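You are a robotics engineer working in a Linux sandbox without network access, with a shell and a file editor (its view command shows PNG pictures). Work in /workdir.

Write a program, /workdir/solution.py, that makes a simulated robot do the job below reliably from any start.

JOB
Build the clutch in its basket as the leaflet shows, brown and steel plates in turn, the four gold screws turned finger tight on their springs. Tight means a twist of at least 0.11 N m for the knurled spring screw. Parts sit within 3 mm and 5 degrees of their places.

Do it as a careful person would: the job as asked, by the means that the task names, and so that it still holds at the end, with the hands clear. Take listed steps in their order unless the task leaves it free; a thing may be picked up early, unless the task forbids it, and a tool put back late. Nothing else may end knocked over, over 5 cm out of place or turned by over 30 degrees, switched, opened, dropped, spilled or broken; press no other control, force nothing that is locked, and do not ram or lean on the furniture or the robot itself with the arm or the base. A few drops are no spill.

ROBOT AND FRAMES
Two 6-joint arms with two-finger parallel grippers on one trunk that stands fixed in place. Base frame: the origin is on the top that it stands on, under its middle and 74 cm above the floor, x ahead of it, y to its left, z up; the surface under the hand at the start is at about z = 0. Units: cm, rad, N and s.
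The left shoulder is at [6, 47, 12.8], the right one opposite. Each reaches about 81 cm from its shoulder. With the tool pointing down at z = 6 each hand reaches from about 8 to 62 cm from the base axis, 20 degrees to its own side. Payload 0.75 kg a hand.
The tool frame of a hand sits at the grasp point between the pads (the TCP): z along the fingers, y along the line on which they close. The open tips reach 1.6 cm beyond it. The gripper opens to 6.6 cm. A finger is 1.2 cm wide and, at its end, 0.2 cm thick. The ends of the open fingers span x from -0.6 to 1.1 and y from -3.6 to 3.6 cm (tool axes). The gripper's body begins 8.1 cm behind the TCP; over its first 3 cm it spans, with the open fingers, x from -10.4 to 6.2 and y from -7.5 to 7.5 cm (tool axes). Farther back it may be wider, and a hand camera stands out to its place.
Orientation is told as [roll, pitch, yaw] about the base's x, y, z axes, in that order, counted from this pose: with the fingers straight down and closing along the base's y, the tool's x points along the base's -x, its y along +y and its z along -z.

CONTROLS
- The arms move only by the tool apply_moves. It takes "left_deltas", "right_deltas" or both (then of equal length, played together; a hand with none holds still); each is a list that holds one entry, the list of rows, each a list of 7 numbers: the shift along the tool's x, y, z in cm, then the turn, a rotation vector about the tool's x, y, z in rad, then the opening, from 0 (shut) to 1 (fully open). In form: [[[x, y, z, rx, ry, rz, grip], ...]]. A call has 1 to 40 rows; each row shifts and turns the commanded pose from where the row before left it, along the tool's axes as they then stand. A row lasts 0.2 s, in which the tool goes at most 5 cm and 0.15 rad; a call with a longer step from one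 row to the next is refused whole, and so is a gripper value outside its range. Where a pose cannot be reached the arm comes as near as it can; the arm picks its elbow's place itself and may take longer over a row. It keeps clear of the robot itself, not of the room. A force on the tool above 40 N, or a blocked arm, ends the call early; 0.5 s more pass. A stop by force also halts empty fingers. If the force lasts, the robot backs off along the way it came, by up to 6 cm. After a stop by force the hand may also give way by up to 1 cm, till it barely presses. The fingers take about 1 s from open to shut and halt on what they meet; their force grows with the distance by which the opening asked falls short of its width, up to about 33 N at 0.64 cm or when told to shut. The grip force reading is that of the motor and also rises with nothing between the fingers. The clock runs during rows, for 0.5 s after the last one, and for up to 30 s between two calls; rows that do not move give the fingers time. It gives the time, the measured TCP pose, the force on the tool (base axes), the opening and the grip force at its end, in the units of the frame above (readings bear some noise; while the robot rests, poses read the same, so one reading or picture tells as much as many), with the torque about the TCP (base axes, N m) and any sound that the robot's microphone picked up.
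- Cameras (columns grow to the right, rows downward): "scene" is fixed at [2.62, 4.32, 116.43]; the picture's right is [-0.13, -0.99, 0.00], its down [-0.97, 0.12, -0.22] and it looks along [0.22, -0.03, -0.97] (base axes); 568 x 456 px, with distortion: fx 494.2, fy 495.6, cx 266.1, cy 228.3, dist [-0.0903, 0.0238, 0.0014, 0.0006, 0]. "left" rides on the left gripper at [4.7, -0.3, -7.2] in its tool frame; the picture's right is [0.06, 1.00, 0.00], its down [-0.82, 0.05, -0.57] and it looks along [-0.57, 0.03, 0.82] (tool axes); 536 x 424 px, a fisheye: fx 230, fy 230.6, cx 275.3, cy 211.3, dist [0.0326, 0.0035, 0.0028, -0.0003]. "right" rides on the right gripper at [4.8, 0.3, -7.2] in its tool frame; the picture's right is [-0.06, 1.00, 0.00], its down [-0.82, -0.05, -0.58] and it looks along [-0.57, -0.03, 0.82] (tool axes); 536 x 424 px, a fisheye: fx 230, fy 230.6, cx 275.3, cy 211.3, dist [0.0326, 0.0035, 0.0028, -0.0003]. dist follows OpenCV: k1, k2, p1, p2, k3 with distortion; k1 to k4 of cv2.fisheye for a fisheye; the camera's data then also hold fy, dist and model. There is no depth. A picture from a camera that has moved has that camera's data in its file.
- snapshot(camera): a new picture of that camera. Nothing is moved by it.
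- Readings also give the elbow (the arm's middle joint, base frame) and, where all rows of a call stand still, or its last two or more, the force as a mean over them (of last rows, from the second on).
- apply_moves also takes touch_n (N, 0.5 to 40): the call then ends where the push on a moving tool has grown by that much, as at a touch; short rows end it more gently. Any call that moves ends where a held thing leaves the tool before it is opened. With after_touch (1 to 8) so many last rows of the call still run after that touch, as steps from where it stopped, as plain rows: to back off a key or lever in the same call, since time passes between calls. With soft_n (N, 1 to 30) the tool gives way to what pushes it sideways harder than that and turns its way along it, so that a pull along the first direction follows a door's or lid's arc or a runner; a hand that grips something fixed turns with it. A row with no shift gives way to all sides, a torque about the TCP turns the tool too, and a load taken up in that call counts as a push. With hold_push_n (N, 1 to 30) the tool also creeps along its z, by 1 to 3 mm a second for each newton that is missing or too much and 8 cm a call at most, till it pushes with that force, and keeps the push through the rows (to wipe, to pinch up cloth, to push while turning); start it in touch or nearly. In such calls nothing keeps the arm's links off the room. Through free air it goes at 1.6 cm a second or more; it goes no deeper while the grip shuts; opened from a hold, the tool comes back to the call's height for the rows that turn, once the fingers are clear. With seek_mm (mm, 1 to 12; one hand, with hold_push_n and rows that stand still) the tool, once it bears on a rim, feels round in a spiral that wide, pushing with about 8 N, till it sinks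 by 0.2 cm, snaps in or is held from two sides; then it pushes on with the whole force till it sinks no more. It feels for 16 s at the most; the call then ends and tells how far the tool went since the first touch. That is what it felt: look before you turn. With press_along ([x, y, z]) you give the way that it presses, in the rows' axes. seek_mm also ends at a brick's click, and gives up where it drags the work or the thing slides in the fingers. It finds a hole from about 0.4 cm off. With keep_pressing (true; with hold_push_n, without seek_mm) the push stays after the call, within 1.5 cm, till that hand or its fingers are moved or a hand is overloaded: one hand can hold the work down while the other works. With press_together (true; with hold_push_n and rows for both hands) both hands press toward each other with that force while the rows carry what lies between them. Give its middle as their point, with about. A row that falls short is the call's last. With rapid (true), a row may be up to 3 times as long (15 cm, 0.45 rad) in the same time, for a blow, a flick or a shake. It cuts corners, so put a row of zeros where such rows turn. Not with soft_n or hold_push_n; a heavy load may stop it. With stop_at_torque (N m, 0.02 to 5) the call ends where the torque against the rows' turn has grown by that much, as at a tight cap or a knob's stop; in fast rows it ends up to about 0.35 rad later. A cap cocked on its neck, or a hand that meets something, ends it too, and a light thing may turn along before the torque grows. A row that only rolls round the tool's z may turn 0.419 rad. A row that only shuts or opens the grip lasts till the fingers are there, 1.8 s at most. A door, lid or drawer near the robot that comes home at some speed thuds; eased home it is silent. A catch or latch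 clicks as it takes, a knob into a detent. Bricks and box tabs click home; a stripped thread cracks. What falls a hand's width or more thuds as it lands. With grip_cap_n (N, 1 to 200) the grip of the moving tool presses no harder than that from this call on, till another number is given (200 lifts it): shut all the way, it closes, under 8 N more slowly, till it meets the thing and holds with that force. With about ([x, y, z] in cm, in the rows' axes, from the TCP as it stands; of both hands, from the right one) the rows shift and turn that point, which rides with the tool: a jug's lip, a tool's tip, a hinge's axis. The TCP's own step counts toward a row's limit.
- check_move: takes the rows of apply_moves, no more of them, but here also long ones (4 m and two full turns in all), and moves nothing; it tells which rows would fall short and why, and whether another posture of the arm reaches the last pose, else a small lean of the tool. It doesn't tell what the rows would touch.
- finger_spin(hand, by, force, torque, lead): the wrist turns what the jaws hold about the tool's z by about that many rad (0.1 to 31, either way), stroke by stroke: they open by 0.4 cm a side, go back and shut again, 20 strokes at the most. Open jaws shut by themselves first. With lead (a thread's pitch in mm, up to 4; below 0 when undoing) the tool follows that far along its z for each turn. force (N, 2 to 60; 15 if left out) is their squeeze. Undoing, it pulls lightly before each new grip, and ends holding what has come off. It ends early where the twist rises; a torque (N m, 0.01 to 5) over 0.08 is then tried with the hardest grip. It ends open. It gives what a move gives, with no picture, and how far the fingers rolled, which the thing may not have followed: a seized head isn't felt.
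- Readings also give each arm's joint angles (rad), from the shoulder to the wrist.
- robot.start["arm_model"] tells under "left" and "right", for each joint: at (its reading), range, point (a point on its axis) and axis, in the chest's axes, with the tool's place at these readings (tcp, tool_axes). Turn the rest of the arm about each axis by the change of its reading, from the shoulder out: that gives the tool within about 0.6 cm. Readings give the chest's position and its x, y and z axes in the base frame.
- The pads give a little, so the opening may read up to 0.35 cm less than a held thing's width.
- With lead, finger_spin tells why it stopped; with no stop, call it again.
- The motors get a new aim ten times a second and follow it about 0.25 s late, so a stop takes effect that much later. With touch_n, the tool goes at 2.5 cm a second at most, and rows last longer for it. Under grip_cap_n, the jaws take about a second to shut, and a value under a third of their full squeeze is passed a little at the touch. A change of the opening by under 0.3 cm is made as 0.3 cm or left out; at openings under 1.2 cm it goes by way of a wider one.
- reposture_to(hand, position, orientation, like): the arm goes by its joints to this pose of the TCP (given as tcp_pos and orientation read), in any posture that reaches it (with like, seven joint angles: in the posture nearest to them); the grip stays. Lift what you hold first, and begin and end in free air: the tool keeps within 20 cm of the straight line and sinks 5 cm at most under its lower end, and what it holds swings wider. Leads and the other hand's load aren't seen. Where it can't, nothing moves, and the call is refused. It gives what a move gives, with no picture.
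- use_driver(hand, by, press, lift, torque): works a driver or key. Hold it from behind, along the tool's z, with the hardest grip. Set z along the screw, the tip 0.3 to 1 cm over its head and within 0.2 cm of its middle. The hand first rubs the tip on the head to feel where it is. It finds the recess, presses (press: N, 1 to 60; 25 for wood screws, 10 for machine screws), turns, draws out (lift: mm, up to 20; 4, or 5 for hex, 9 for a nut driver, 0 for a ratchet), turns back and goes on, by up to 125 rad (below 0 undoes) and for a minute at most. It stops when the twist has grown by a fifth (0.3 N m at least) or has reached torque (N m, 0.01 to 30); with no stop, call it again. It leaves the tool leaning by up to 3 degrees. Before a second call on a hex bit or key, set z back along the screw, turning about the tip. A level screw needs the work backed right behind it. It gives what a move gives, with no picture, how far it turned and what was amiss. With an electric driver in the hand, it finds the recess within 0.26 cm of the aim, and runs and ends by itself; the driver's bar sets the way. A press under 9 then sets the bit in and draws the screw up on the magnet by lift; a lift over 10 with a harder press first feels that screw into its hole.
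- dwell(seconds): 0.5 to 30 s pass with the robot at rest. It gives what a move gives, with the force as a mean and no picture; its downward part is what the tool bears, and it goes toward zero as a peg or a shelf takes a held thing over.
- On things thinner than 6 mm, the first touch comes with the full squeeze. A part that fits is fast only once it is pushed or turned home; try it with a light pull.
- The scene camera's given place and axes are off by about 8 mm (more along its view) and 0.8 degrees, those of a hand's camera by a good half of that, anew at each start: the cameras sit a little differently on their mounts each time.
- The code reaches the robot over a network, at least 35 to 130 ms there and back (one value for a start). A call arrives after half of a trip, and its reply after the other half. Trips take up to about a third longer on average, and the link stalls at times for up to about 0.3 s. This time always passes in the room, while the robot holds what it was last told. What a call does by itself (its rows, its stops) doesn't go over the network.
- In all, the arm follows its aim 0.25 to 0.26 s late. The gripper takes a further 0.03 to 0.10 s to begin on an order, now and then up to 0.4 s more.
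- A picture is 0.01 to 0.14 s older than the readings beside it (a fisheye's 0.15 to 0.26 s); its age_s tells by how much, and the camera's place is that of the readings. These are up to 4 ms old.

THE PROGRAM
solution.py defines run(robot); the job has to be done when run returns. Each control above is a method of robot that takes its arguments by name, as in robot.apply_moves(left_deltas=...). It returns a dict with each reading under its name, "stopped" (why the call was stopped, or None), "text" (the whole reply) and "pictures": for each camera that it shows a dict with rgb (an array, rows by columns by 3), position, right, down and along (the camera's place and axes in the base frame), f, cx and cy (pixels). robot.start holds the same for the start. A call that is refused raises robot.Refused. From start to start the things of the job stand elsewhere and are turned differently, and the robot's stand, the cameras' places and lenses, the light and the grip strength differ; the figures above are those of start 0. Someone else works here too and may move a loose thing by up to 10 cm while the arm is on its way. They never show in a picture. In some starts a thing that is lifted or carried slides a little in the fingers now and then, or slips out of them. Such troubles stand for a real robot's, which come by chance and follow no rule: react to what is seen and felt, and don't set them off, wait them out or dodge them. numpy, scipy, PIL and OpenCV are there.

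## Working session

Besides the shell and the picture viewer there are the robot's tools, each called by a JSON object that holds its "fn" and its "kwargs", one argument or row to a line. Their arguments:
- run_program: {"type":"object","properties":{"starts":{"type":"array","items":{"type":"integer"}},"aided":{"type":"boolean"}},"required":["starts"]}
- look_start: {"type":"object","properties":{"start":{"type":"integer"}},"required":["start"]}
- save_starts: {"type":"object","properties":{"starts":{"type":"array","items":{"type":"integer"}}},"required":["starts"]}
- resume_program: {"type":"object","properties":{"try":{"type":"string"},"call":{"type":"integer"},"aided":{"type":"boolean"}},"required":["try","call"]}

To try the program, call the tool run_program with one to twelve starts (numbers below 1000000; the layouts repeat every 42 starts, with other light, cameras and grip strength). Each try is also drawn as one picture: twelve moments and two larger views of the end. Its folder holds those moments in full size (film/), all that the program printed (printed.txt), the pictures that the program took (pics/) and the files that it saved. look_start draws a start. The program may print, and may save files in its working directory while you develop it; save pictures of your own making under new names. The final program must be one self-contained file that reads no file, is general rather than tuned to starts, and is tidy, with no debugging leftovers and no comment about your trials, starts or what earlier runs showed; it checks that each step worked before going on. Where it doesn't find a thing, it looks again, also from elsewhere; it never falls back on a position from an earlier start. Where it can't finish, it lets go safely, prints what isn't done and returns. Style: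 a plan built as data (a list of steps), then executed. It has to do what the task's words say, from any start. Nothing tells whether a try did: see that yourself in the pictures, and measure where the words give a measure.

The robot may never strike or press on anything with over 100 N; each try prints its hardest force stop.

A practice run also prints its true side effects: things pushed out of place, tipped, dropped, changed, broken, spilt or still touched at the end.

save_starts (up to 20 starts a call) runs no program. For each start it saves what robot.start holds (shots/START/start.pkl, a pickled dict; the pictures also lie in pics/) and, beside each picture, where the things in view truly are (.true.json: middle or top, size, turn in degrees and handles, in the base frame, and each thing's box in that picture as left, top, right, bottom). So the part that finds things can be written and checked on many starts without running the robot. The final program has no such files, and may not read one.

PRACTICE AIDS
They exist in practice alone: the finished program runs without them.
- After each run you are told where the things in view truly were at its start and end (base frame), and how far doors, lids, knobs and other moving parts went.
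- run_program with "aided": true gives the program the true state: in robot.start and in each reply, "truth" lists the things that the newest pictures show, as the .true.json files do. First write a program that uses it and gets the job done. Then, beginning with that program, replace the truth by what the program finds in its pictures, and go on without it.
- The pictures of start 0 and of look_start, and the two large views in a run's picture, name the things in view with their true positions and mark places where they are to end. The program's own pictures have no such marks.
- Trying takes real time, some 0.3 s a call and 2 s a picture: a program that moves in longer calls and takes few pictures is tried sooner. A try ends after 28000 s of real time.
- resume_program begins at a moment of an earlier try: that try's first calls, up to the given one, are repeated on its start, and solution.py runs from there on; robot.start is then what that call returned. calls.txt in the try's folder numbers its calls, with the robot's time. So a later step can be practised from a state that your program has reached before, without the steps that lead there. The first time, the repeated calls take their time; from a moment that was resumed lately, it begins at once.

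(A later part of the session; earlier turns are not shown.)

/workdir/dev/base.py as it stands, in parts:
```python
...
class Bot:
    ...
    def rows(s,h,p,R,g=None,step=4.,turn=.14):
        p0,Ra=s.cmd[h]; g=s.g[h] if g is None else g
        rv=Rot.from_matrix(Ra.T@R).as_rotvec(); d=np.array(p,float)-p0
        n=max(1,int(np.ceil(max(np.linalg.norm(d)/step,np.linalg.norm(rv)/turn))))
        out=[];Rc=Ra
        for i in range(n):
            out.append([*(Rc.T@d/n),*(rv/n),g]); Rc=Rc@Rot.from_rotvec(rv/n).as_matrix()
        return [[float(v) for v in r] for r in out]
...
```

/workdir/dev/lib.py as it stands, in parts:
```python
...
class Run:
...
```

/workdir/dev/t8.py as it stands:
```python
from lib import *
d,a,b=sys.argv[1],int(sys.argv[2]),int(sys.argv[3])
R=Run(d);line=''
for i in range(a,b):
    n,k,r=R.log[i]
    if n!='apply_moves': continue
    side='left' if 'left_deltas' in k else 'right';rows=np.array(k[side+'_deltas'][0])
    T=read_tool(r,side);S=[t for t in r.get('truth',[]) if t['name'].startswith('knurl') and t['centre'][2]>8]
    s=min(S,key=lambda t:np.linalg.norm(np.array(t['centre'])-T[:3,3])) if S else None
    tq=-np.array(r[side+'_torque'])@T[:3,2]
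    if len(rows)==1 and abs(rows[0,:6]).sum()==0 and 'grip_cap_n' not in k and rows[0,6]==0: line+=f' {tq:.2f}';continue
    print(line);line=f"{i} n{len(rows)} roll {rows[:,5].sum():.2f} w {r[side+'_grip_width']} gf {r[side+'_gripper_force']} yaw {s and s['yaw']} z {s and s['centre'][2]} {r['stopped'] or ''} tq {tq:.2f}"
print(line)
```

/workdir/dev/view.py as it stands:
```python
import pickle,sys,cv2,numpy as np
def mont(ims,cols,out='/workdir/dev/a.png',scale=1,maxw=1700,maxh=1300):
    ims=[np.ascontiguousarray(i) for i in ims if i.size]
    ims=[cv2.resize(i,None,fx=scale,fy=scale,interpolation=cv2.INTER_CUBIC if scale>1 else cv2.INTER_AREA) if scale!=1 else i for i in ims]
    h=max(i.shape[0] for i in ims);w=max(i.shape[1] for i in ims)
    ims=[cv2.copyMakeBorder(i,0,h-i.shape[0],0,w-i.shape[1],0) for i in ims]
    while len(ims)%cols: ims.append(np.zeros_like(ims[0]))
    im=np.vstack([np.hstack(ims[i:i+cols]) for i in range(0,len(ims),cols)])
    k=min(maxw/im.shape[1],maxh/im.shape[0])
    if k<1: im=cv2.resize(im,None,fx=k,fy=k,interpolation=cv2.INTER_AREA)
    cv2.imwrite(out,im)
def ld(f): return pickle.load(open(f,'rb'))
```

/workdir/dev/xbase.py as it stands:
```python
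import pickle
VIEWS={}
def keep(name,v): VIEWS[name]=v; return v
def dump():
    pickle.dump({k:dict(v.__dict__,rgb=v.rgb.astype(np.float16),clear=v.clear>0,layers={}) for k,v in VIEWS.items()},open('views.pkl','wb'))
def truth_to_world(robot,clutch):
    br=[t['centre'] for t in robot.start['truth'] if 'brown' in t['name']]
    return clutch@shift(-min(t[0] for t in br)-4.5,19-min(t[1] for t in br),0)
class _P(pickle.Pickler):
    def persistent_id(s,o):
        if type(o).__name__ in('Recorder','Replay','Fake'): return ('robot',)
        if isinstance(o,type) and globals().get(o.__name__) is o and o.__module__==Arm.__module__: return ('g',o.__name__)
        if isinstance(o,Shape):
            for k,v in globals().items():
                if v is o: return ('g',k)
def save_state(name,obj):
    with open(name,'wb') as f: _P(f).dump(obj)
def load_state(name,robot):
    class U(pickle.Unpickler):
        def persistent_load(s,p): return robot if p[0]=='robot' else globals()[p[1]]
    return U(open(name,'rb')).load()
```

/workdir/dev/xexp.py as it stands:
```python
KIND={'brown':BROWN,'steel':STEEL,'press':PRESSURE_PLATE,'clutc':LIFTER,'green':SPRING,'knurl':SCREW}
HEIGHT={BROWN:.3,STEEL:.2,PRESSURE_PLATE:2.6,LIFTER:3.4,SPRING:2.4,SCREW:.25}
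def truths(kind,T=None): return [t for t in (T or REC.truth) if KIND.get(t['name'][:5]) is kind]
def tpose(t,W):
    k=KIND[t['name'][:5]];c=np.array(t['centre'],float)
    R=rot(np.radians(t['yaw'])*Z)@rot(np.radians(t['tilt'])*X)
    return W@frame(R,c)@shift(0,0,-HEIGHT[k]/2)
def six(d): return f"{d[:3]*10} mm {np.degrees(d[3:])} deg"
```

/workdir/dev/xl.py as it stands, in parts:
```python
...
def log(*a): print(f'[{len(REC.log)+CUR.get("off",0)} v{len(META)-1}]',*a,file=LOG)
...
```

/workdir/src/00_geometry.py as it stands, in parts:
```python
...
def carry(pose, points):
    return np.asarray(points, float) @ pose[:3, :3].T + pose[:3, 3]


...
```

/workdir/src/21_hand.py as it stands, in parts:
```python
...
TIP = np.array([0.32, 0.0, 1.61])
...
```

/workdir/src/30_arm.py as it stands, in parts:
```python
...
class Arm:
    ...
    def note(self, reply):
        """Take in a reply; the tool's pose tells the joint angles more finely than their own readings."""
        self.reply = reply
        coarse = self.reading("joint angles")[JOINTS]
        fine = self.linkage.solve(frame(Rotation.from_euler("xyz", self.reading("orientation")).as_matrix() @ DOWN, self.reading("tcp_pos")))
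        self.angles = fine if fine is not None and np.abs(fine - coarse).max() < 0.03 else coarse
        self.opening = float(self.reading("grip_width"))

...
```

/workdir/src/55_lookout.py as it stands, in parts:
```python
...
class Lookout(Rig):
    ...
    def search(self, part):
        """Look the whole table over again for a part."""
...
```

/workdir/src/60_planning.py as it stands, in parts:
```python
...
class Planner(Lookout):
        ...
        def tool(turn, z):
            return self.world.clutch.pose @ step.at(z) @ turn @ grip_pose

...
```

```bash
cd /workdir; for s in 35 6; do echo "== $s"; sed -n '/===== screw 1/,$p' runs/027_start$s/log.txt | grep -E "=====|stroke|TROUBLE|anchor|lowered|settled|END|press" | cut -c1-140; done
```

```text
== 35
[491 v143] ===== screw 1 t 830.4 cpu 53
[539 v153] press (-2.2 0.2 3.6 mm|-0.2 -1.5 -0.4) ): it sank and bears again, or is held fro
[540 v154] lowered True
[546 v155] settled (0.1 -0.2 0.9 mm|-0.1 -0.2 -0.0) 0.84 0.84 n62 truth err [0.1 0.3 1. ] tilt 0/0 yaw -135
[546 v155] ===== tightening screw 1 t 969.9 cpu 85
[566 v156] stroke [0.15 0.1 ] turned 295 gf 32.8 w 1.43 off [ 4.7 -4.4  2.3] 
[573 v156] stroke [0.09 0.06] turned 298 gf 32.9 w 1.43 off [ 2.2 -0.8  0.1] 
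[579 v156] stroke [0.11 0.1 ] turned 300 gf 33.0 w 1.43 off [ 2.5 -2.4  3.4] 
[585 v156] stroke [0.09 0.09] turned 299 gf 33.6 w 1.43 off [ 2.6 -3.2  1.2] 
[591 v156] stroke [0.09 0.06] turned 290 gf 33.2 w 1.43 off [ 4.5 -4.6  0.6] 
[597 v156] stroke [0.14 0.09] turned 297 gf 33.0 w 1.45 off [ 3.7 -4.2 -0.8] 
[604 v156] stroke [0.12 0.08] turned 291 gf 32.7 w 1.43 off [ 4.6 -4.5  2.1] 
[611 v156] TROUBLE the left arm was stopped: stopped in row 13 (left hand): the held thing left the tool; the commanded pose is now the meas
[627 v157] stroke [0.33 0.08] turned 21 gf 33.2 w 1.45 off [-0.1  0.4 -3.6] 
[633 v157] stroke [0.23 0.07] turned 3 gf 32.8 w 1.45 off [ 0.6 -0.3 -1.9] 
[640 v157] stroke [0.17 0.1 ] turned 3 gf 32.4 w 1.45 off [ 1.3 -1.1  1.1] 
[641 v157] ===== screw 2 t 1156.0 cpu 86
[690 v167] press (-1.7 -0.1 3.2 mm|0.2 -1.5 0.3) None
[691 v168] lowered True
[697 v169] settled (0.3 0.8 0.5 mm|-0.3 -0.3 0.0) 0.82 0.85 n62 truth err [-0.9 -0.1  0.5] tilt 0/0 yaw -75
[697 v169] ===== tightening screw 2 t 1272.1 cpu 94
[707 v170] stroke [0.13 0.07] turned 298 gf 33.2 w 1.43 off [ 0.8 -0.7  0.3] 
[711 v170] stroke [0.1  0.07] turned 297 gf 32.9 w 1.43 off [ 1.4 -1.   0.9] 
[717 v170] stroke [0.16 0.08] turned 300 gf 32.9 w 1.43 off [ 1.  -1.5 -0. ] 
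[724 v170] stroke [0.09 0.05] turned 300 gf 33.2 w 1.43 off [ 2.9 -2.4  2.9] 
[730 v170] stroke [0.11 0.11] turned 299 gf 33.1 w 1.43 off [ 3.3 -3.8  3. ] 
[743 v170] stroke [0.09 0.09] turned 297 gf 33.1 w 1.43 off [ 2.2 -3.3  4. ] 
[750 v170] stroke [0.1  0.09] turned 297 gf 33.0 w 1.45 off [ 2.1 -3.4  1.5] 
[756 v170] stroke [0.22 0.1 ] turned 179 gf 33.3 w 1.45 off [ 3.  -2.9  4.3] 
[762 v170] stroke [0.3  0.08] turned 4 gf 33.4 w 1.43 off [ 3.3 -2.6  5. ] 
[768 v170] stroke [0.33 0.08] turned 2 gf 33.0 w 1.45 off [ 4.  -5.3  2.8] 
[769 v170] ===== screw 3 t 1413.4 cpu 94
[822 v181] press (-1.5 0.0 1.5 mm|-0.4 -0.3 0.9) None
[823 v182] lowered True
[829 v183] settled (-0.2 0.2 0.2 mm|0.1 0.6 -0.0) 0.78 0.79 n63 truth err [-0.3 -0.2  0.3] tilt 0/1 yaw -166
[829 v183] ===== tightening screw 3 t 1536.5 cpu 100
[840 v184] stroke [0.13 0.08] turned 300 gf 33.0 w 1.43 off [-0.2  1.1  0. ] 
[844 v184] stroke [0.12 0.08] turned 299 gf 32.9 w 1.43 off [ 1.1  1.4 -0.1] 
[849 v184] stroke [0.13 0.05] turned 301 gf 33.0 w 1.43 off [-0.1  2.1 -1.4] 
[855 v184] stroke [0.18 0.12] turned 300 gf 32.4 w 1.43 off [ 0.2  1.9 -1.8] 
[860 v184] stroke [0.15 0.06] turned 300 gf 33.3 w 1.45 off [ 1.6  2.7 -0.6] 
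[865 v184] stroke [0.11 0.1 ] turned 300 gf 33.3 w 1.45 off [ 1.6  2.2 -0.8] 
[871 v184] stroke [0.11 0.09] turned 301 gf 32.9 w 1.45 off [ 2.   1.  -1.5] 
[876 v184] stroke [0.31 0.12] turned 53 gf 33.0 w 1.45 off [ 0.7  1.8 -0. ] 
[882 v184] stroke [0.31 0.1 ] turned 1 gf 32.5 w 1.45 off [1.5 1.6 0.6] 
[888 v184] TROUBLE the right arm was stopped: stopped in row 9 (right hand): the held thing left the tool; the commanded pose is now the mea
[906 v185] stroke [0.27 0.11] turned 1 gf 33.0 w 1.45 off [-0.3  0.8  0.6] 
[910 v185] stroke [0.29 0.15] turned 1 gf 33.0 w 1.43 off [1.4 2.3 2. ] 
[919 v185] stroke [0.29 0.16] turned 0 gf 32.3 w 1.43 off [1.3 2.4 1.9] 
[920 v185] ===== screw 4 t 1719.4 cpu 101
[983 v198] press (-2.9 -0.1 3.9 mm|0.3 0.2 0.7) None
[984 v199] lowered True
[990 v200] settled (0.3 -0.1 0.6 mm|0.8 0.2 -0.0) 0.76 0.73 n63 truth err [-0.2  0.1  0.6] tilt 0/1 yaw 15
[990 v200] ===== tightening screw 4 t 1868.3 cpu 118
[1005 v201] stroke [0.13 0.09] turned 301 gf 33.2 w 1.43 off [ 0.8  2.8 -0.1] 
[1014 v201] stroke [0.14 0.11] turned 300 gf 33.0 w 1.43 off [0.8 1.1 0.4] 
[1019 v201] stroke [0.09 0.1 ] turned 299 gf 33.0 w 1.43 off [ 0.   1.6 -0.2] 
[1024 v201] stroke [0.12 0.09] turned 300 gf 32.9 w 1.43 off [ 0.4  2.3 -1.4] 
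[1031 v201] stroke [0.12 0.12] turned 300 gf 32.8 w 1.43 off [-0.   1.8  0.6] 
[1036 v201] stroke [0.12 0.12] turned 299 gf 32.5 w 1.41 off [-0.1  2.5  1.2] 
[1043 v201] stroke [0.11 0.11] turned 300 gf 33.0 w 1.43 off [0.6 2.7 2.1] 
[1047 v201] TROUBLE the right arm was stopped: stopped in row 13 (right hand): the held thing left the tool; the commanded pose is now the m
[1062 v202] stroke [0.24 0.08] turned 1 gf 32.8 w 1.45 off [ 1.5  3.1 -0.7] 
[1067 v202] stroke [0.36 0.34] turned 1 gf 33.2 w 0.32 off [ 22.6 -14.2   1.8] 
[1088 v202] TROUBLE the fingers miss the screw's head in ['carry_out', 'advance', 'tighten', 'g', 'stroke'] 0.76 0.73 n63
[1101 v203] stroke [0.19 0.11] turned 1 gf 32.7 w 1.45 off [ 0.1 -0.3  0.2] 
[1105 v203] stroke [0.21 0.11] turned 0 gf 33.1 w 1.43 off [1.3 0.9 2.6] 
[1111 v203] stroke [0.19 0.13] turned 1 gf 33.2 w 1.45 off [1.6 1.4 4.2] 
[1119 v203] stroke [0.2  0.08] turned 0 gf 33.1 w 1.45 off [2.3 3.  2.9] 
[1126 v203] TROUBLE the right arm was stopped: stopped in row 13 (right hand): the held thing left the tool; the commanded pose is now the m
[1143 v204] TROUBLE the right arm was stopped: stopped in row 7 (right hand): the held thing left the tool; the commanded pose is now the me
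[1161 v205] TROUBLE the right arm was stopped: stopped in row 13 (right hand): the force on the tool passed its limit at 40 N (the readings 
[1178 v206] stroke [0.17 0.07] turned 1 gf 33.1 w 1.43 off [0.1 0.8 2.2] 
[1183 v206] stroke [0.17 0.08] turned 1 gf 32.3 w 1.43 off [ 0.2  0.2 -1.4] 
[1187 v206] stroke [0.26 0.07] turned 0 gf 32.6 w 1.01 off [ 4.8 -1.5  1.8] 
[1189 v206] END t 2263.0 moves 170 calls/move 2.36 missed 28
== 6
[570 v163] ===== screw 1 t 952.9 cpu 55
[629 v175] press (-1.5 -0.1 2.1 mm|0.1 0.3 0.7) : it sank and bears again, or is held from
[630 v176] lowered True
[636 v177] settled (0.3 0.2 0.5 mm|0.9 -0.6 -0.0) 0.86 0.84 n63 truth err [-0.2 -0.1  0.6] tilt 0/1 yaw 13
[636 v177] ===== tightening screw 1 t 1071.6 cpu 62
[647 v178] stroke [0.1  0.12] turned 294 gf 26.1 w 1.45 off [ 1.8 -2.1  2. ] 
[652 v178] stroke [0.09 0.11] turned 298 gf 26.1 w 1.45 off [ 1.4  0.9 -2.5] 
[658 v178] stroke [0.11 0.05] turned 299 gf 26.5 w 1.45 off [ 1.3 -0.7  0.7] 
[668 v178] stroke [0.09 0.04] turned 298 gf 26.3 w 1.45 off [ 2.2 -1.8  3.1] 
[673 v178] stroke [0.12 0.1 ] turned 300 gf 25.9 w 1.45 off [ 1.3 -1.2 -1.5] 
[678 v178] stroke [0.12 0.08] turned 298 gf 25.9 w 1.43 off [ 0.9 -2.9  0.5] 
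[683 v178] stroke [0.16 0.08] turned 300 gf 26.2 w 1.45 off [ 0.8 -1.2 -1.4] 
[688 v178] stroke [0.28 0.13] turned 88 gf 26.1 w 1.45 off [ 1.8 -0.9  3.9] 
[694 v178] stroke [0.16 0.06] turned 14 gf 25.8 w 1.45 off [ 1.9 -1.6  2. ] 
[701 v178] stroke [0.16 0.07] turned 2 gf 25.6 w 1.45 off [ 0.7 -1.2  2.6] 
[706 v178] stroke [0.32 0.52] turned 312 gf 25.6 w 0.97 off [-13.1 -14.7  -4. ] 
[707 v178] ===== screw 2 t 1210.2 cpu 62
[770 v189] TROUBLE the screw sits badly in the fingers in ['pass_on', 'g', 'insert', 'g', 'lower'] [9] max 0.63 n75
[779 v190] TROUBLE the right arm was stopped: stopped in row 7 (right hand): the force on the tool passed its limit at 46 N (the readings ar
[786 v191] TROUBLE the right arm was stopped: stopped in row 7 (right hand): the force on the tool passed its limit at 45 N (the readings ar
[851 v203] press (-0.7 0.0 1.9 mm|-0.1 -1.3 0.2) None
[852 v204] lowered True
[858 v205] settled (-0.2 -0.3 0.2 mm|-0.4 0.6 -0.0) 0.81 0.79 n63 truth err [-0.3 -0.3  0.3] tilt 0/1 yaw -164
[858 v205] ===== tightening screw 2 t 1485.7 cpu 78
[869 v206] stroke [0.16 0.1 ] turned 300 gf 25.7 w 1.45 off [ 0.3 -0.6 -1.3] 
[873 v206] stroke [0.09 0.08] turned 299 gf 26.0 w 1.45 off [ 1.4 -1.8 -0.1] 
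[879 v206] stroke [0.1  0.11] turned 299 gf 25.4 w 1.45 off [ 2.9 -3.3  1.1] 
[885 v206] stroke [0.12 0.1 ] turned 299 gf 25.6 w 1.45 off [ 0.4 -0.2  0.4] 
[889 v206] stroke [0.15 0.09] turned 299 gf 26.0 w 1.43 off [ 1.3 -1.2  3.8] 
[896 v206] stroke [0.12 0.07] turned 299 gf 25.6 w 1.45 off [ 1.9 -2.6  1.8] 
[903 v206] stroke [0.17 0.1 ] turned 298 gf 25.6 w 1.45 off [ 0.7 -1.2  0.9] 
[912 v206] stroke [0.2  0.08] turned 79 gf 26.1 w 1.47 off [ 2.7 -2.8  4.5] 
[918 v206] stroke [0.22 0.13] turned 4 gf 25.8 w 1.47 off [ 1.5 -1.8  4.3] 
[924 v206] stroke [0.27 0.07] turned 2 gf 25.8 w 1.47 off [ 2.  -2.5  4.2] 
[925 v206] ===== screw 3 t 1618.5 cpu 78
[979 v217] press (-0.6 -0.0 1.6 mm|-0.2 -0.1 -1.5) None
[980 v218] lowered True
[986 v219] settled (-0.1 0.1 0.7 mm|0.2 0.6 -0.0) 0.84 0.84 n62 truth err [-0.1 -0.2  0.8] tilt 0/1 yaw -103
[986 v219] ===== tightening screw 3 t 1739.6 cpu 83
[996 v220] stroke [0.14 0.15] turned 299 gf 26.0 w 1.45 off [0.9 0.8 1.1] 
[1004 v220] stroke [0.12 0.09] turned 299 gf 26.4 w 1.45 off [0.6 1.9 2.5] 
[1011 v220] stroke [0.18 0.13] turned 300 gf 26.4 w 1.45 off [ 1.3  2.2 -0.4] 
[1018 v220] stroke [0.14 0.13] turned 300 gf 26.3 w 1.45 off [-0.1  0.6  1.1] 
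[1024 v220] stroke [0.15 0.12] turned 299 gf 26.2 w 1.45 off [0.2 2.1 0.6] 
[1031 v220] stroke [0.15 0.1 ] turned 301 gf 25.9 w 1.45 off [-0.4  0.1  0.7] 
[1035 v220] stroke [0.14 0.1 ] turned 301 gf 25.9 w 1.45 off [0.5 1.  2.8] 
[1041 v220] stroke [0.21 0.08] turned 159 gf 26.1 w 1.47 off [-0.5  1.5  1.8] 
[1048 v220] stroke [0.22 0.11] turned 6 gf 25.9 w 1.47 off [0.2 3.8 1.3] 
[1057 v220] TROUBLE the right arm was stopped: stopped in row 8 (right hand): the held thing left the tool; the commanded pose is now the me
[1072 v221] stroke [0.28 0.06] turned 3 gf 25.7 w 1.47 off [ 1.4  3.2 -0.9] 
[1078 v221] stroke [0.29 0.09] turned 1 gf 25.6 w 1.47 off [1.4 2.2 1.5] 
[1086 v221] stroke [0.26 0.11] turned 2 gf 26.3 w 1.47 off [0.9 1.  2.9] 
[1087 v221] ===== screw 4 t 1935.3 cpu 84
[1101 v224] TROUBLE the fingers missed the screw in ['fetch', 'g', 'pick', 'g', 'grasp'] 0.40 n62
[1163 v237] press (-1.8 -0.3 3.3 mm|0.1 -0.3 0.2) ): it sank and bears again, or is held fro
[1164 v238] lowered True
[1170 v239] settled (0.3 0.2 1.2 mm|-0.9 -1.1 0.0) 0.81 0.81 n63 truth err [-0.2  0.1  1.3] tilt 0/1 yaw 29
[1170 v239] ===== tightening screw 4 t 2086.1 cpu 90
[1184 v240] stroke [0.14 0.11] turned 296 gf 26.1 w 1.47 off [ 0.2  0.8 -0.5] 
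[1188 v240] stroke [0.15 0.09] turned 294 gf 25.5 w 1.45 off [0.3 2.4 0.5] 
[1195 v240] stroke [0.11 0.06] turned 296 gf 25.4 w 1.45 off [1.  3.7 1.3] 
[1200 v240] stroke [0.11 0.07] turned 299 gf 25.8 w 1.45 off [0.4 1.5 1.8] 
[1207 v240] stroke [0.11 0.12] turned 299 gf 26.1 w 1.45 off [0.  3.  2.9] 
[1214 v240] stroke [0.11 0.1 ] turned 300 gf 25.7 w 1.45 off [0.3 3.3 1.6] 
[1221 v240] stroke [0.11 0.11] turned 299 gf 26.2 w 1.45 off [0.2 1.6 0.7] 
[1231 v240] stroke [0.29 0.09] turned 110 gf 25.5 w 1.47 off [1.2 3.2 3.4] 
[1237 v240] stroke [0.3  0.09] turned 1 gf 26.2 w 1.47 off [0.7 2.7 3.7] 
[1243 v240] stroke [0.3  0.06] turned 1 gf 26.0 w 1.47 off [-0.   2.9  3. ] 
[1245 v240] END t 2235.2 moves 179 calls/move 2.50 missed 34
```

```bash
cd /workdir; cd dev; python t8.py 027_start6 694 708
```

```text
694 n4 roll 0.01 w 3.02 gf 0.0 yaw -16.0 z 9.4  tq 0.09
695 n6 roll 0.01 w 3.02 gf 0.1 yaw -16.0 z 9.4  tq 0.07
696 n3 roll -0.00 w 3.02 gf 0.0 yaw -16.0 z 9.4  tq 0.10
697 n1 roll 0.00 w 1.45 gf 25.6 yaw -16.0 z 9.4  tq -0.03
698 n13 roll 5.19 w 1.45 gf 25.6 yaw -18.0 z 9.4  tq 0.16
699 n1 roll 0.00 w 3.02 gf 0.1 yaw -18.0 z 9.4  tq 0.02
700 n13 roll -5.21 w 3.02 gf 0.0 yaw -18.0 z 9.4  tq -0.07
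701 n4 roll 0.00 w 3.02 gf 0.1 yaw -18.0 z 9.4  tq -0.01
702 n1 roll 0.00 w 1.45 gf 25.7 yaw -18.0 z 9.4  tq -0.03
703 n13 roll 5.20 w 0.97 gf 25.6 yaw -21.0 z 9.4  tq 0.32
704 n1 roll 0.00 w 3.09 gf 1.3 yaw -22.0 z 9.4  tq 0.24
705 n13 roll -5.18 w 3.25 gf 4.6 yaw 30.0 z 9.4  tq -0.52
706 n10 roll 0.03 w 3.04 gf 0.0 yaw 30.0 z 9.4  tq 0.09
707 n21 roll 1.45 w 3.04 gf 0.1 yaw 30.0 z 9.4  tq 0.14
```

```bash
cd /workdir; cat > dev/t11.py <<'E'
import sys,re,glob
for d in sorted(glob.glob('/workdir/runs/'+sys.argv[1]+'*')):
    print(d.split('/')[-1]);line=None
    for l in open(d+'/log.txt'):
        if '=====' in l or 'END' in l:
            if line: print(line,' | total',tot)
            line=None
            if 'tightening' in l: line='  ';tot=0
        elif line is not None:
            m=re.search(r'stroke \[\s*(\S+)\s+(\S+?)\s*\] turned (\d+) gf (\S+) w (\S+)',l)
            if m:
                t=int(m[3]);tot+=t;line+=f' {t}:{round(float(m[1])*100)}/{round(float(m[2])*100)}'+('' if 1.38<float(m[5])<1.5 else f'(w{m[5]})')
            elif 'TROUBLE' in l: line+=' !'+('L' if 'left the tool' in l else 'F' if 'force' in l else 'M' if 'miss' in l else '?')
E
python dev/t11.py 027
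```

```text
027_start10
   296:15/10 298:17/12 299:8/9 300:14/8 299:14/7 298:8/9 298:20/7 67:27/11 8:18/15 2:15/6 2:20/6 2:26/6 1:22/9  | total 2170
   299:12/10 300:16/11 299:11/10 299:12/8 300:15/15 301:12/10 301:13/11 23:28/5 0:29/6 1:27/10  | total 2123
   298:11/9 299:10/7 299:13/9 299:13/5 299:13/10 298:12/12 298:11/7 33:27/11 1:30/11 1:29/10  | total 2125
   300:10/7 299:15/8 300:13/9 300:14/10 300:13/9 301:12/11 300:17/14 16:21/1 1:17/10 0:22/9 1:24/9  | total 2118
027_start19
   284:12/11 295:13/13 293:14/8 298:13/11 299:17/10 298:14/13 301:17/16 104:25/12 4:31/12 3:31/12  | total 2179
   203:16/9 250:14/9 202:16/13 187:14/13 191:15/7 213:16/10 162:14/13 142:9/14 348:20/27 !? 204:32/10 0:32/8 1:27/11  | total 2103
   295:16/11 294:14/8 298:16/11 298:15/11 298:11/5 300:12/12 300:15/5 37:23/13 0:19/3 1:17/11 1:16/6 0:22/9 1:17/12 1:20/13  | total 2124
   294:13/7 296:14/12 297:16/10 298:16/8 300:13/9 301:12/13 300:14/8 38:20/8 1:23/6 1:22/13  | total 2126
027_start29
   297:12/13 299:9/9 298:12/11 300:13/12 300:9/9 299:10/10 300:11/10 149:33/8 5:23/8 3:19/8  | total 2250
   297:14/13 299:12/5 297:11/9 293:11/11 295:14/11 300:13/10 299:9/7 117:31/7 !L 2:29/13 2:33/12 2:35/13  | total 2203
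   297:9/8 297:9/9 299:10/7 298:12/11 299:12/12 297:13/8 297:9/12 53:22/8 1:22/10 1:22/8  | total 2139
   300:12/8 301:10/10 301:12/11 300:13/10 300:11/12 300:12/8 301:13/8 33:18/8 1:18/10 1:15/10 0:18/7 1:14/4 1:20/11 !F 1:20/12 0:21/8 1:24/13 1:21/7 0:23/9  | total 2143
027_start30
   298:15/14 299:12/12 296:11/13 300:16/11 300:14/8 297:9/8 296:12/8 !L 3:21/11 1:28/12(w1.06) 0:19/7 !L 0:21/8 1:16/11 1:22/9(w1.12) 0:21/9 1:20/12  | total 2093
   294:16/9 297:14/10 298:11/6 299:11/8 300:13/12 300:13/10 300:12/11 88:30/10 1:32/10 !F 1:26/11 1:32/10 0:27/22(w0.29)  | total 2179
   288:11/14 301:10/4 303:8/8 305:6/8 301:8/9 300:14/10 300:13/4 21:26/5 !F 1:26/4 !L 1:27/7 0:33/12 1:25/7  | total 2122
   299:6/8 301:7/5 300:4/6 301:12/8 299:8/4 300:8/8 301:9/9 37:37/11(w1.2) !F 7:15/12 1:13/7 0:14/8 1:9/5 0:15/6 1:14/8 !F 1:15/10 1:26/9(w1.22) 0:15/8 0:16/53(w0.76) 1:36/11(w1.22)  | total 2151
027_start35
   295:15/10 298:9/6 300:11/10 299:9/9 290:9/6 297:14/9 291:12/8 !L 21:33/8 3:23/7 3:17/10  | total 2097
   298:13/7 297:10/7 300:16/8 300:9/5 299:11/11 297:9/9 297:10/9 179:22/10 4:30/8 2:33/8  | total 2273
   300:13/8 299:12/8 301:13/5 300:18/12 300:15/6 300:11/10 301:11/9 53:31/12 1:31/10 !L 1:27/11 1:29/15 0:29/16  | total 2157
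   301:13/9 300:14/11 299:9/10 300:12/9 300:12/12 299:12/12 300:11/11 !L 1:24/8 1:36/34(w0.32) !M 1:19/11 0:21/11 1:19/13 0:20/8 !L !L !F 1:17/7 1:17/8 0:26/7(w1.01)  | total 2105
027_start6
   294:10/12 298:9/11 299:11/5 298:9/4 300:12/10 298:12/8 300:16/8 88:28/13 14:16/6 2:16/7 312:32/52(w0.97)  | total 2503
   300:16/10 299:9/8 299:10/11 299:12/10 299:15/9 299:12/7 298:17/10 79:20/8 4:22/13 2:27/7  | total 2178
   299:14/15 299:12/9 300:18/13 300:14/13 299:15/12 301:15/10 301:14/10 159:21/8 6:22/11 !L 3:28/6 1:29/9 2:26/11  | total 2270
   296:14/11 294:15/9 296:11/6 299:11/7 299:11/12 300:11/10 299:11/11 110:29/9 1:30/9 1:30/6  | total 2195
```

```bash
cd /workdir; sed -n 1,200p src/22_parts.py | grep -n -i -A22 "^class Screw\|^SCREW" | head -70; cat src/21_hand.py | head -50; cat dev/x8.py; cat dev/rec.py
```

```text
145:class Screw(SmallPart):
146-    name, core, colours, stances = "screw", 0.6 * Z, (gold, gold, grey), (np.pi, 1.69, 0.0)
147-    solids = head, flange, shank = Tube(0.81, 0.15, 1.35), Tube(0.95, 0, 0.15), Tube(0.29, -1.1, 0)
148-    holds, leads = ((head, 0.75), (shank, -0.6)), np.array([[0, 0, shank.low]])
149-
150-    def edges(self, eye):
151-        knurl = replace(self.head, radius=0.78)
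152-        head = knurl.rim(eye, knurl.high, 28) + flanks(eye, knurl.radius, knurl.low, knurl.high, 7)
153-        flange = (arc(0.945, 0, 32), gold_ends) if eye[2] > 0 else (self.flange.thin_edges(eye, 32), None)
154-        return [(head + self.shank.edges(eye, 16), None), flange]
155-
156-
157-BROWN, STEEL, PRESSURE_PLATE, LIFTER, SPRING, SCREW = BrownPlate(), SteelPlate(), PressurePlate(), Lifter(), Spring(), Screw()
158-PARTS = PRESSURE_PLATE, BROWN, STEEL, SPRING, SCREW, LIFTER
# ---------------------------------------------------------------- the hand

FULL_OPENING = 6.6
TIP = np.array([0.32, 0.0, 1.61])
TIP_NEAR, TIP_FAR = np.array([0.81, 0, 1.615]), np.array([-0.167, 0, 1.6])
FINGER_FAR, FINGER_NEAR = np.array([-2.39, 0.614, -4.47]), np.array([1.345, 1.349, -1.07])
TIP_BACK = TIP_NEAR + 0.182 * Y
PAD = TIP - 0.35 * Z
DOWN = np.diag([-1.0, 1.0, -1.0])
FINGER_SECTIONS = np.array([  # z, least x, most x, inner y, outer y
    (-8.1, -2.8, 2.8, 0.0, 2.4), (-6.0, -2.8, 2.8, 0.7, 2.4), (-4.5, -2.5, 2.5, 0.6, 2.3),
    (-1.07, -1.15, 1.4, 0.27, 1.35), (1.61, -0.17, 0.81, 0.0, 0.2)])
HAND_BODY = (Balls.at(lattice((-1.3, 1.3), np.linspace(-6.4, 6.4, 6), (-9.2, -10.9)), 1.7)
             + Balls.at(lattice((-9.2, -6.6, -4.0), (-1.4, 1.4), (-11.3, -13.4)), 1.9)
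             + Balls.at([(5.0, 0, -8.2), (4.6, 0, -10.5)], 2.0) + Balls.at([(0, 0, -14), (0, 0, -17), (0, 0, -20)], 4.5))


def finger_points(heights, across):
    sections = np.transpose([np.interp(heights, FINGER_SECTIONS[:, 0], column) for column in FINGER_SECTIONS.T])
    return np.vstack([lattice(np.linspace(far, near, across), (inner, outer), [z]).reshape(-1, 3) for z, far, near, inner, outer in sections])


FINE_FINGER = finger_points((1.61, 1.25, 0.85, 0.4, -0.1, -0.6, -1.07, -1.8, -2.6, -3.5, -4.5, -5.5, -6.5, -7.5), 4)
ROUGH_FINGER = finger_points((1.61, 0.3, -1.07, -2.8, -4.5, -6.5), 2)


def fingers(opening, points=FINE_FINGER):
    one = points + opening / 2 * Y
    return Balls.at(np.vstack([one, one * [1, -1, 1]]))


def hand_axes(azimuth, slant=0.0):
    """The camera looks toward azimuth; with slant the fingers point that way too."""
    return rot(azimuth * Z) @ rot(-slant * Y) @ DOWN


def finger_edges(opening):
    edges = line(TIP_FAR, TIP_NEAR, 5, 0.2) + line(FINGER_FAR, TIP_FAR, 24, 0.06) + line(TIP_BACK, FINGER_NEAR, 12, 0.1)
    return edges.reversed().moved(shift(0, opening / 2, 0)).mirrored()


def mask_hand(view, tool, opening):
    """Mark the field of the lens, and the part of it that is clear of the fingers."""
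    root = TIP_FAR + 1.5 * (FINGER_FAR - TIP_FAR)
    knuckle = TIP_BACK + 1.8 * (FINGER_NEAR - TIP_BACK)
    corners = np.array([root, TIP_FAR, TIP_NEAR, TIP_BACK, knuckle, knuckle + [1.5, 0.5, 0], knuckle + [1.5, 40, 0], root + 40 * Y, root])
    border = np.vstack([np.linspace(a, b, 24) for a, b in zip(corners, corners[1:])]) + opening / 2 * Y
    clear = np.zeros(view.rgb.shape[:2], np.uint8)
    cv2.circle(clear, tuple(int(c) for c in view.middle), int(1.16 * view.focal[0]), 1, -1)
    clear[int(view.project(carry(tool, FINGER_FAR))[1]):] = 0
def run(robot):
    import glob
    f=glob.glob('/workdir/runs/025_start%s/state12_*'%os.getcwd().split('start')[-1].split('_')[0])[0];B=CUR['B']=load_state(f,robot);step=CUR['step']=PLAN[12]
    for a in B.arms: a.note(robot.start);a.anchored=False
    world=B.world;screw=world.built[-1];arm=B.arms[1]
    def over(clutch,az,tips): return frame(turn_onto(Z,clutch[:3,2])@hand_axes(az),carry(clutch@step.at(screw.pose[2,3]),tips*Z))@frame(at=-TIP)
    az=arm.bearing(screw.core);az+=arm.linkage.roll_sense*arm.solve(over(world.clutch.pose,az,0))[5]+STROKE/2
    B.use(arm);arm.set_opening(3);B.travel(arm,over(world.clutch.pose,az,2.6));clutch=B.sight_clutch(arm.look());arm.move(over(clutch,az,1.9),.1,4,.7)
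    def yaw(): return max(truths(SCREW),key=lambda t:t['centre'][2])['yaw']
    def rel(): return np.round((carry(arm.tool,TIP)-carry(clutch@step.at(screw.pose[2,3]),[0,0,0]))*10,1)
    def trial(name,tips,bys,push=0):
        t0=REC.t;n0=len(REC.log)
        try:
            arm.move(over(clutch,az,tips),.1,5,.7);n1=len(REC.log);arm.set_opening(0,grip_cap_n=200);r0=rel();w=arm.opening;out=[]
            for by in bys:
                y=yaw()
                if push:
                    k=int(by/.15)+1;arm.send([np.zeros(6)]*3+[np.r_[0,0,0,0,0,by/k]]*k,hold_push_n=push,about=[.32,0,0]);tq=-arm.reading('torque')@arm.linkage.tool(arm.angles)[:3,2]
                    out.append((round(tq,2),int(wrapped(y-yaw(),360)),arm.reading('force')[2],arm.reply['stopped']));arm.anchored=False
                else: out.append((round(arm.wind(by),2),int(wrapped(y-yaw(),360))))
            r1=rel();w1=arm.opening
            if push: arm.anchor()
            arm.set_opening(3);back=arm.wind(-sum(bys))
            print(name,'moves',n1-n0,'at',r0,r1,'w',w,w1,str(out).replace('np.float64',''),'back %.2f'%back,'yaw',yaw(),'dt %.0f'%(REC.t-t0),arm.reply.get('sound') or '')
        except Trouble as t:
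            print(name,'TROUBLE',t);arm.set_opening(3);arm.relax();B.rise(arm,2);B.travel(arm,over(world.clutch.pose,az,2.6));arm.move(over(clutch,az,1.9),.1,4,.7)
    for k in range(7):
        trial('run',.35,[5.2]);screw.pose[2,3]-=.083
    screw.pose[2,3]=9.28
    trial('seat',.35,[.3]*14)
    for k in range(2): trial('head',.35,[1.3]*4)
    trial('long',.35,[5.2]);trial('long',.35,[5.2])
    trial('deep',.2,[1.3]*4)
    trial('flange0',0,[1.3]*3);trial('flange',-.2,[1.3]*3)
    trial('push8',.2,[1.2]*2,8);trial('push16',.2,[1.2]*2,16);trial('head',.35,[1.3]*4)
# ---- dev recorder
import pickle as _pk, time as _time
class Recorder:
    def __init__(s,robot):
        s._r=robot; s.start=robot.start; s.Refused=robot.Refused; s.log=[]; s.truth=robot.start.get('truth'); s.t=0
    @staticmethod
    def pack(r):
        r=dict(r)
        if r.get('pictures'):
            r['pictures']={k:{**p,'rgb':cv2.imencode('.png',p['rgb'])[1]} for k,p in r['pictures'].items()}
        return r
    def __getattr__(s,name):
        def call(**kw):
            try: r=getattr(s._r,name)(**kw)
            except s.Refused as e:
                s.log.append((name,kw,str(e))); raise
            s.log.append((name,kw,s.pack(r))); s.t=r.get('t',s.t)
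            if r.get('truth'): s.truth=r['truth']
            return r
        return call
    def save(s): _pk.dump((s.pack(s.start),s.log),open('rec.pkl','wb'))
_run=run
def run(robot):
    global REC
    np.set_printoptions(precision=2,suppress=True,linewidth=170)
    REC=r=Recorder(robot)
    try: _run(r)
    finally: r.save(); print('calls',len(r.log),'pics',sum(l[0]=='snapshot' for l in r.log),'cpu',round(_time.process_time()))
```

```bash
cd /workdir; cat > dev/t12.py <<'E'
from lib import *
import os
d,a,b=sys.argv[1],int(sys.argv[2]),int(sys.argv[3])
R=Run(d);B=load_state(sorted(glob.glob(R.dir+'/state12*'))[0],None);ref=None
for i in range(a,b):
    n,k,r=R.log[i]
    if n!='apply_moves': continue
    side='left' if 'left_deltas' in k else 'right';rows=np.array(k[side+'_deltas'][0]);arm=[x for x in B.arms if x.side==side][0];arm.note(r)
    S=[t for t in r.get('truth',[]) if t['name'].startswith('knurl') and t['centre'][2]>8]
    s=min(S,key=lambda t:np.linalg.norm(carry(R.W,t['centre'])-carry(arm.tool,TIP)))
    off=(carry(arm.tool,TIP)-carry(R.W,s['centre']))*10
    print(f"{i} n{len(rows)} roll {rows[:,5].sum():5.2f} w {r[side+'_grip_width']} yaw {s['yaw']} off {np.round(off,1)} tool-x {off@arm.tool[:3,0]:.1f} lean {np.degrees(arm.tool[:2,2]).round(1)} F {r[side+'_force']} tq {-np.array(r[side+'_torque'])@arm.tool[:3,2]:.2f}",(r['stopped'] or '')[:50])
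E
cd dev; python t12.py 027_start35 579 612
```

```text
579 n4 roll -0.01 w 3.02 yaw 52.0 off [ 2.1 -2.8  0.6] tool-x 2.9 lean [0.2 0.5] F [10.1, -16.8, 2.3] tq -0.07 
580 n3 roll  0.01 w 3.02 yaw 52.0 off [ 1.5 -0.3  2.1] tool-x 0.4 lean [0.2 0.9] F [2.8, -3.3, -2.9] tq -0.01 
581 n1 roll  0.00 w 1.43 yaw 52.0 off [0.1 0.6 3.1] tool-x -0.6 lean [-0.2  1.2] F [-4.5, 6.7, -3.8] tq 0.07 
582 n13 roll  5.20 w 1.43 yaw 114.0 off [-0.3 -0.   3. ] tool-x -0.3 lean [-0.9  1.3] F [-10.6, 14.6, 0.3] tq 0.10 
583 n1 roll  0.00 w 3.02 yaw 113.0 off [ 0.3 -0.7  3. ] tool-x 0.5 lean [-0.7  1.1] F [-6.2, 7.7, -2.5] tq 0.11 
584 n13 roll -5.20 w 3.02 yaw 113.0 off [ 3.  -3.4  4.8] tool-x 3.5 lean [0.5 1. ] F [-1.0, 3.6, -0.4] tq -0.09 
585 n4 roll -0.01 w 3.02 yaw 113.0 off [ 3.4 -2.6  2. ] tool-x 2.8 lean [0.3 0.4] F [9.7, -16.9, 2.2] tq 0.00 
586 n3 roll  0.02 w 3.02 yaw 113.0 off [ 1.  -0.5  2.1] tool-x 0.5 lean [-0.4  0.9] F [2.2, -3.9, -3.6] tq 0.11 
587 n1 roll  0.00 w 1.41 yaw 113.0 off [ 0.  -0.7  2.6] tool-x 0.7 lean [-0.4  0.9] F [4.2, -5.7, 0.1] tq 0.10 
588 n13 roll  5.20 w 1.43 yaw 174.0 off [ 0.6 -0.4  2.6] tool-x 0.7 lean [-1.1  1.2] F [-1.2, 1.3, 3.4] tq 0.10 
589 n1 roll  0.00 w 3.02 yaw 173.0 off [ 1.8 -2.4  2.8] tool-x 2.6 lean [-0.7  0.7] F [-7.1, 10.5, -3.7] tq 0.02 
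590 n13 roll -5.20 w 3.02 yaw -177.0 off [ 4.9 -4.8  4.4] tool-x 5.0 lean [0.4 0.8] F [-4.3, 7.3, -1.3] tq -0.06 
591 n4 roll -0.01 w 3.02 yaw -177.0 off [ 3.2 -2.9  0.8] tool-x 3.1 lean [0.1 0.3] F [11.1, -16.2, 2.4] tq -0.09 
592 n3 roll  0.01 w 3.02 yaw -177.0 off [0.3 0.1 1.3] tool-x -0.1 lean [-0.6  1. ] F [-2.7, 3.8, -4.8] tq 0.10 
593 n1 roll  0.00 w 1.45 yaw -176.0 off [0.2 0.2 1.6] tool-x -0.2 lean [-0.6  1. ] F [0.3, 0.1, 0.0] tq -0.04 
594 n13 roll  5.19 w 1.45 yaw -114.0 off [0.  0.2 1.7] tool-x -0.1 lean [-1.5  1.4] F [-12.2, 18.8, -0.1] tq 0.15 
595 n1 roll  0.00 w 3.04 yaw -114.0 off [ 1.8 -3.   1.7] tool-x 2.8 lean [-0.9  0.7] F [-1.7, 1.2, -0.2] tq 0.05 
596 n13 roll -5.21 w 3.04 yaw -114.0 off [ 4.1 -4.4  3.2] tool-x 4.6 lean [0.2 0.9] F [-10.2, 14.7, -3.9] tq -0.08 
597 n4 roll  0.00 w 3.04 yaw -114.0 off [ 2.5 -3.1  0.9] tool-x 3.2 lean [-0.   0.4] F [10.9, -16.2, 1.3] tq 0.06 
598 n3 roll  0.01 w 3.04 yaw -114.0 off [ 1.7 -0.2  2.6] tool-x 0.3 lean [-0.3  1.1] F [-1.9, 3.2, -5.2] tq 0.11 
599 n3 roll  0.00 w 3.04 yaw -114.0 off [ 0.6 -1.1  2.9] tool-x 1.1 lean [-0.6  0.9] F [4.1, -6.1, -2.1] tq 0.09 
600 n1 roll  0.00 w 1.45 yaw -114.0 off [-0.  -1.1  3. ] tool-x 1.0 lean [-0.6  0.9] F [-0.4, 0.9, -0.6] tq -0.09 
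601 n13 roll  5.20 w 1.43 yaw -45.0 off [ 1.3 -0.5  3.1] tool-x 1.3 lean [-1.3  1.1] F [-7.2, 12.6, 0.4] tq 0.12 
602 n1 roll  0.00 w 3.02 yaw -45.0 off [ 2.2 -2.3  4.4] tool-x 2.8 lean [-1.   0.7] F [-8.6, 13.8, -3.5] tq 0.09 
603 n13 roll -5.20 w 3.02 yaw -45.0 off [ 5.  -4.7  6.2] tool-x 4.9 lean [0.2 0.7] F [-5.4, 9.1, -1.8] tq -0.07 
604 n5 roll -0.01 w 3.02 yaw -45.0 off [ 3.8 -2.5  1.1] tool-x 2.7 lean [0.2 0.7] F [11.0, -17.6, 1.8] tq -0.11 
605 n4 roll  0.01 w 3.02 yaw -45.0 off [ 0.6 -1.6  6.5] tool-x 1.5 lean [-0.5  0.7] F [-0.9, 2.2, -3.4] tq -0.03 
606 n6 roll -0.00 w 3.02 yaw -45.0 off [ 0.6 -1.1 -0.9] tool-x 1.2 lean [-1.   1.7] F [-7.6, 10.4, -1.7] tq 0.01 
607 n6 roll  0.01 w 3.02 yaw -45.0 off [ 1.7 -1.7  5. ] tool-x 1.6 lean [-0.7  1.5] F [-1.9, 3.0, -4.1] tq -0.05 
608 n4 roll -0.00 w 3.02 yaw -45.0 off [ 2.5 -3.9  3.9] tool-x 4.1 lean [ 0.1 -0.4] F [10.0, -17.7, 2.4] tq 0.12 
609 n1 roll  0.00 w 1.43 yaw -45.0 off [ 0.4 -4.6  3.7] tool-x 4.6 lean [-0.2 -0.5] F [7.4, -14.5, 1.5] tq 0.07 
610 n13 roll  5.20 w 0.0 yaw -134.0 off [ -4.3 -11.5   4.8] tool-x 0.9 lean [-0.7 -1.3] F [0.4, -0.2, -0.2] tq -0.03 stopped in row 13 (left hand): the held thing left
611 n1 roll  0.00 w 2.88 yaw -134.0 off [-13.1 -23.9   6.9] tool-x -1.2 lean [-0.2 -2.8] F [-0.1, -5.9, -0.7] tq -0.10 
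```

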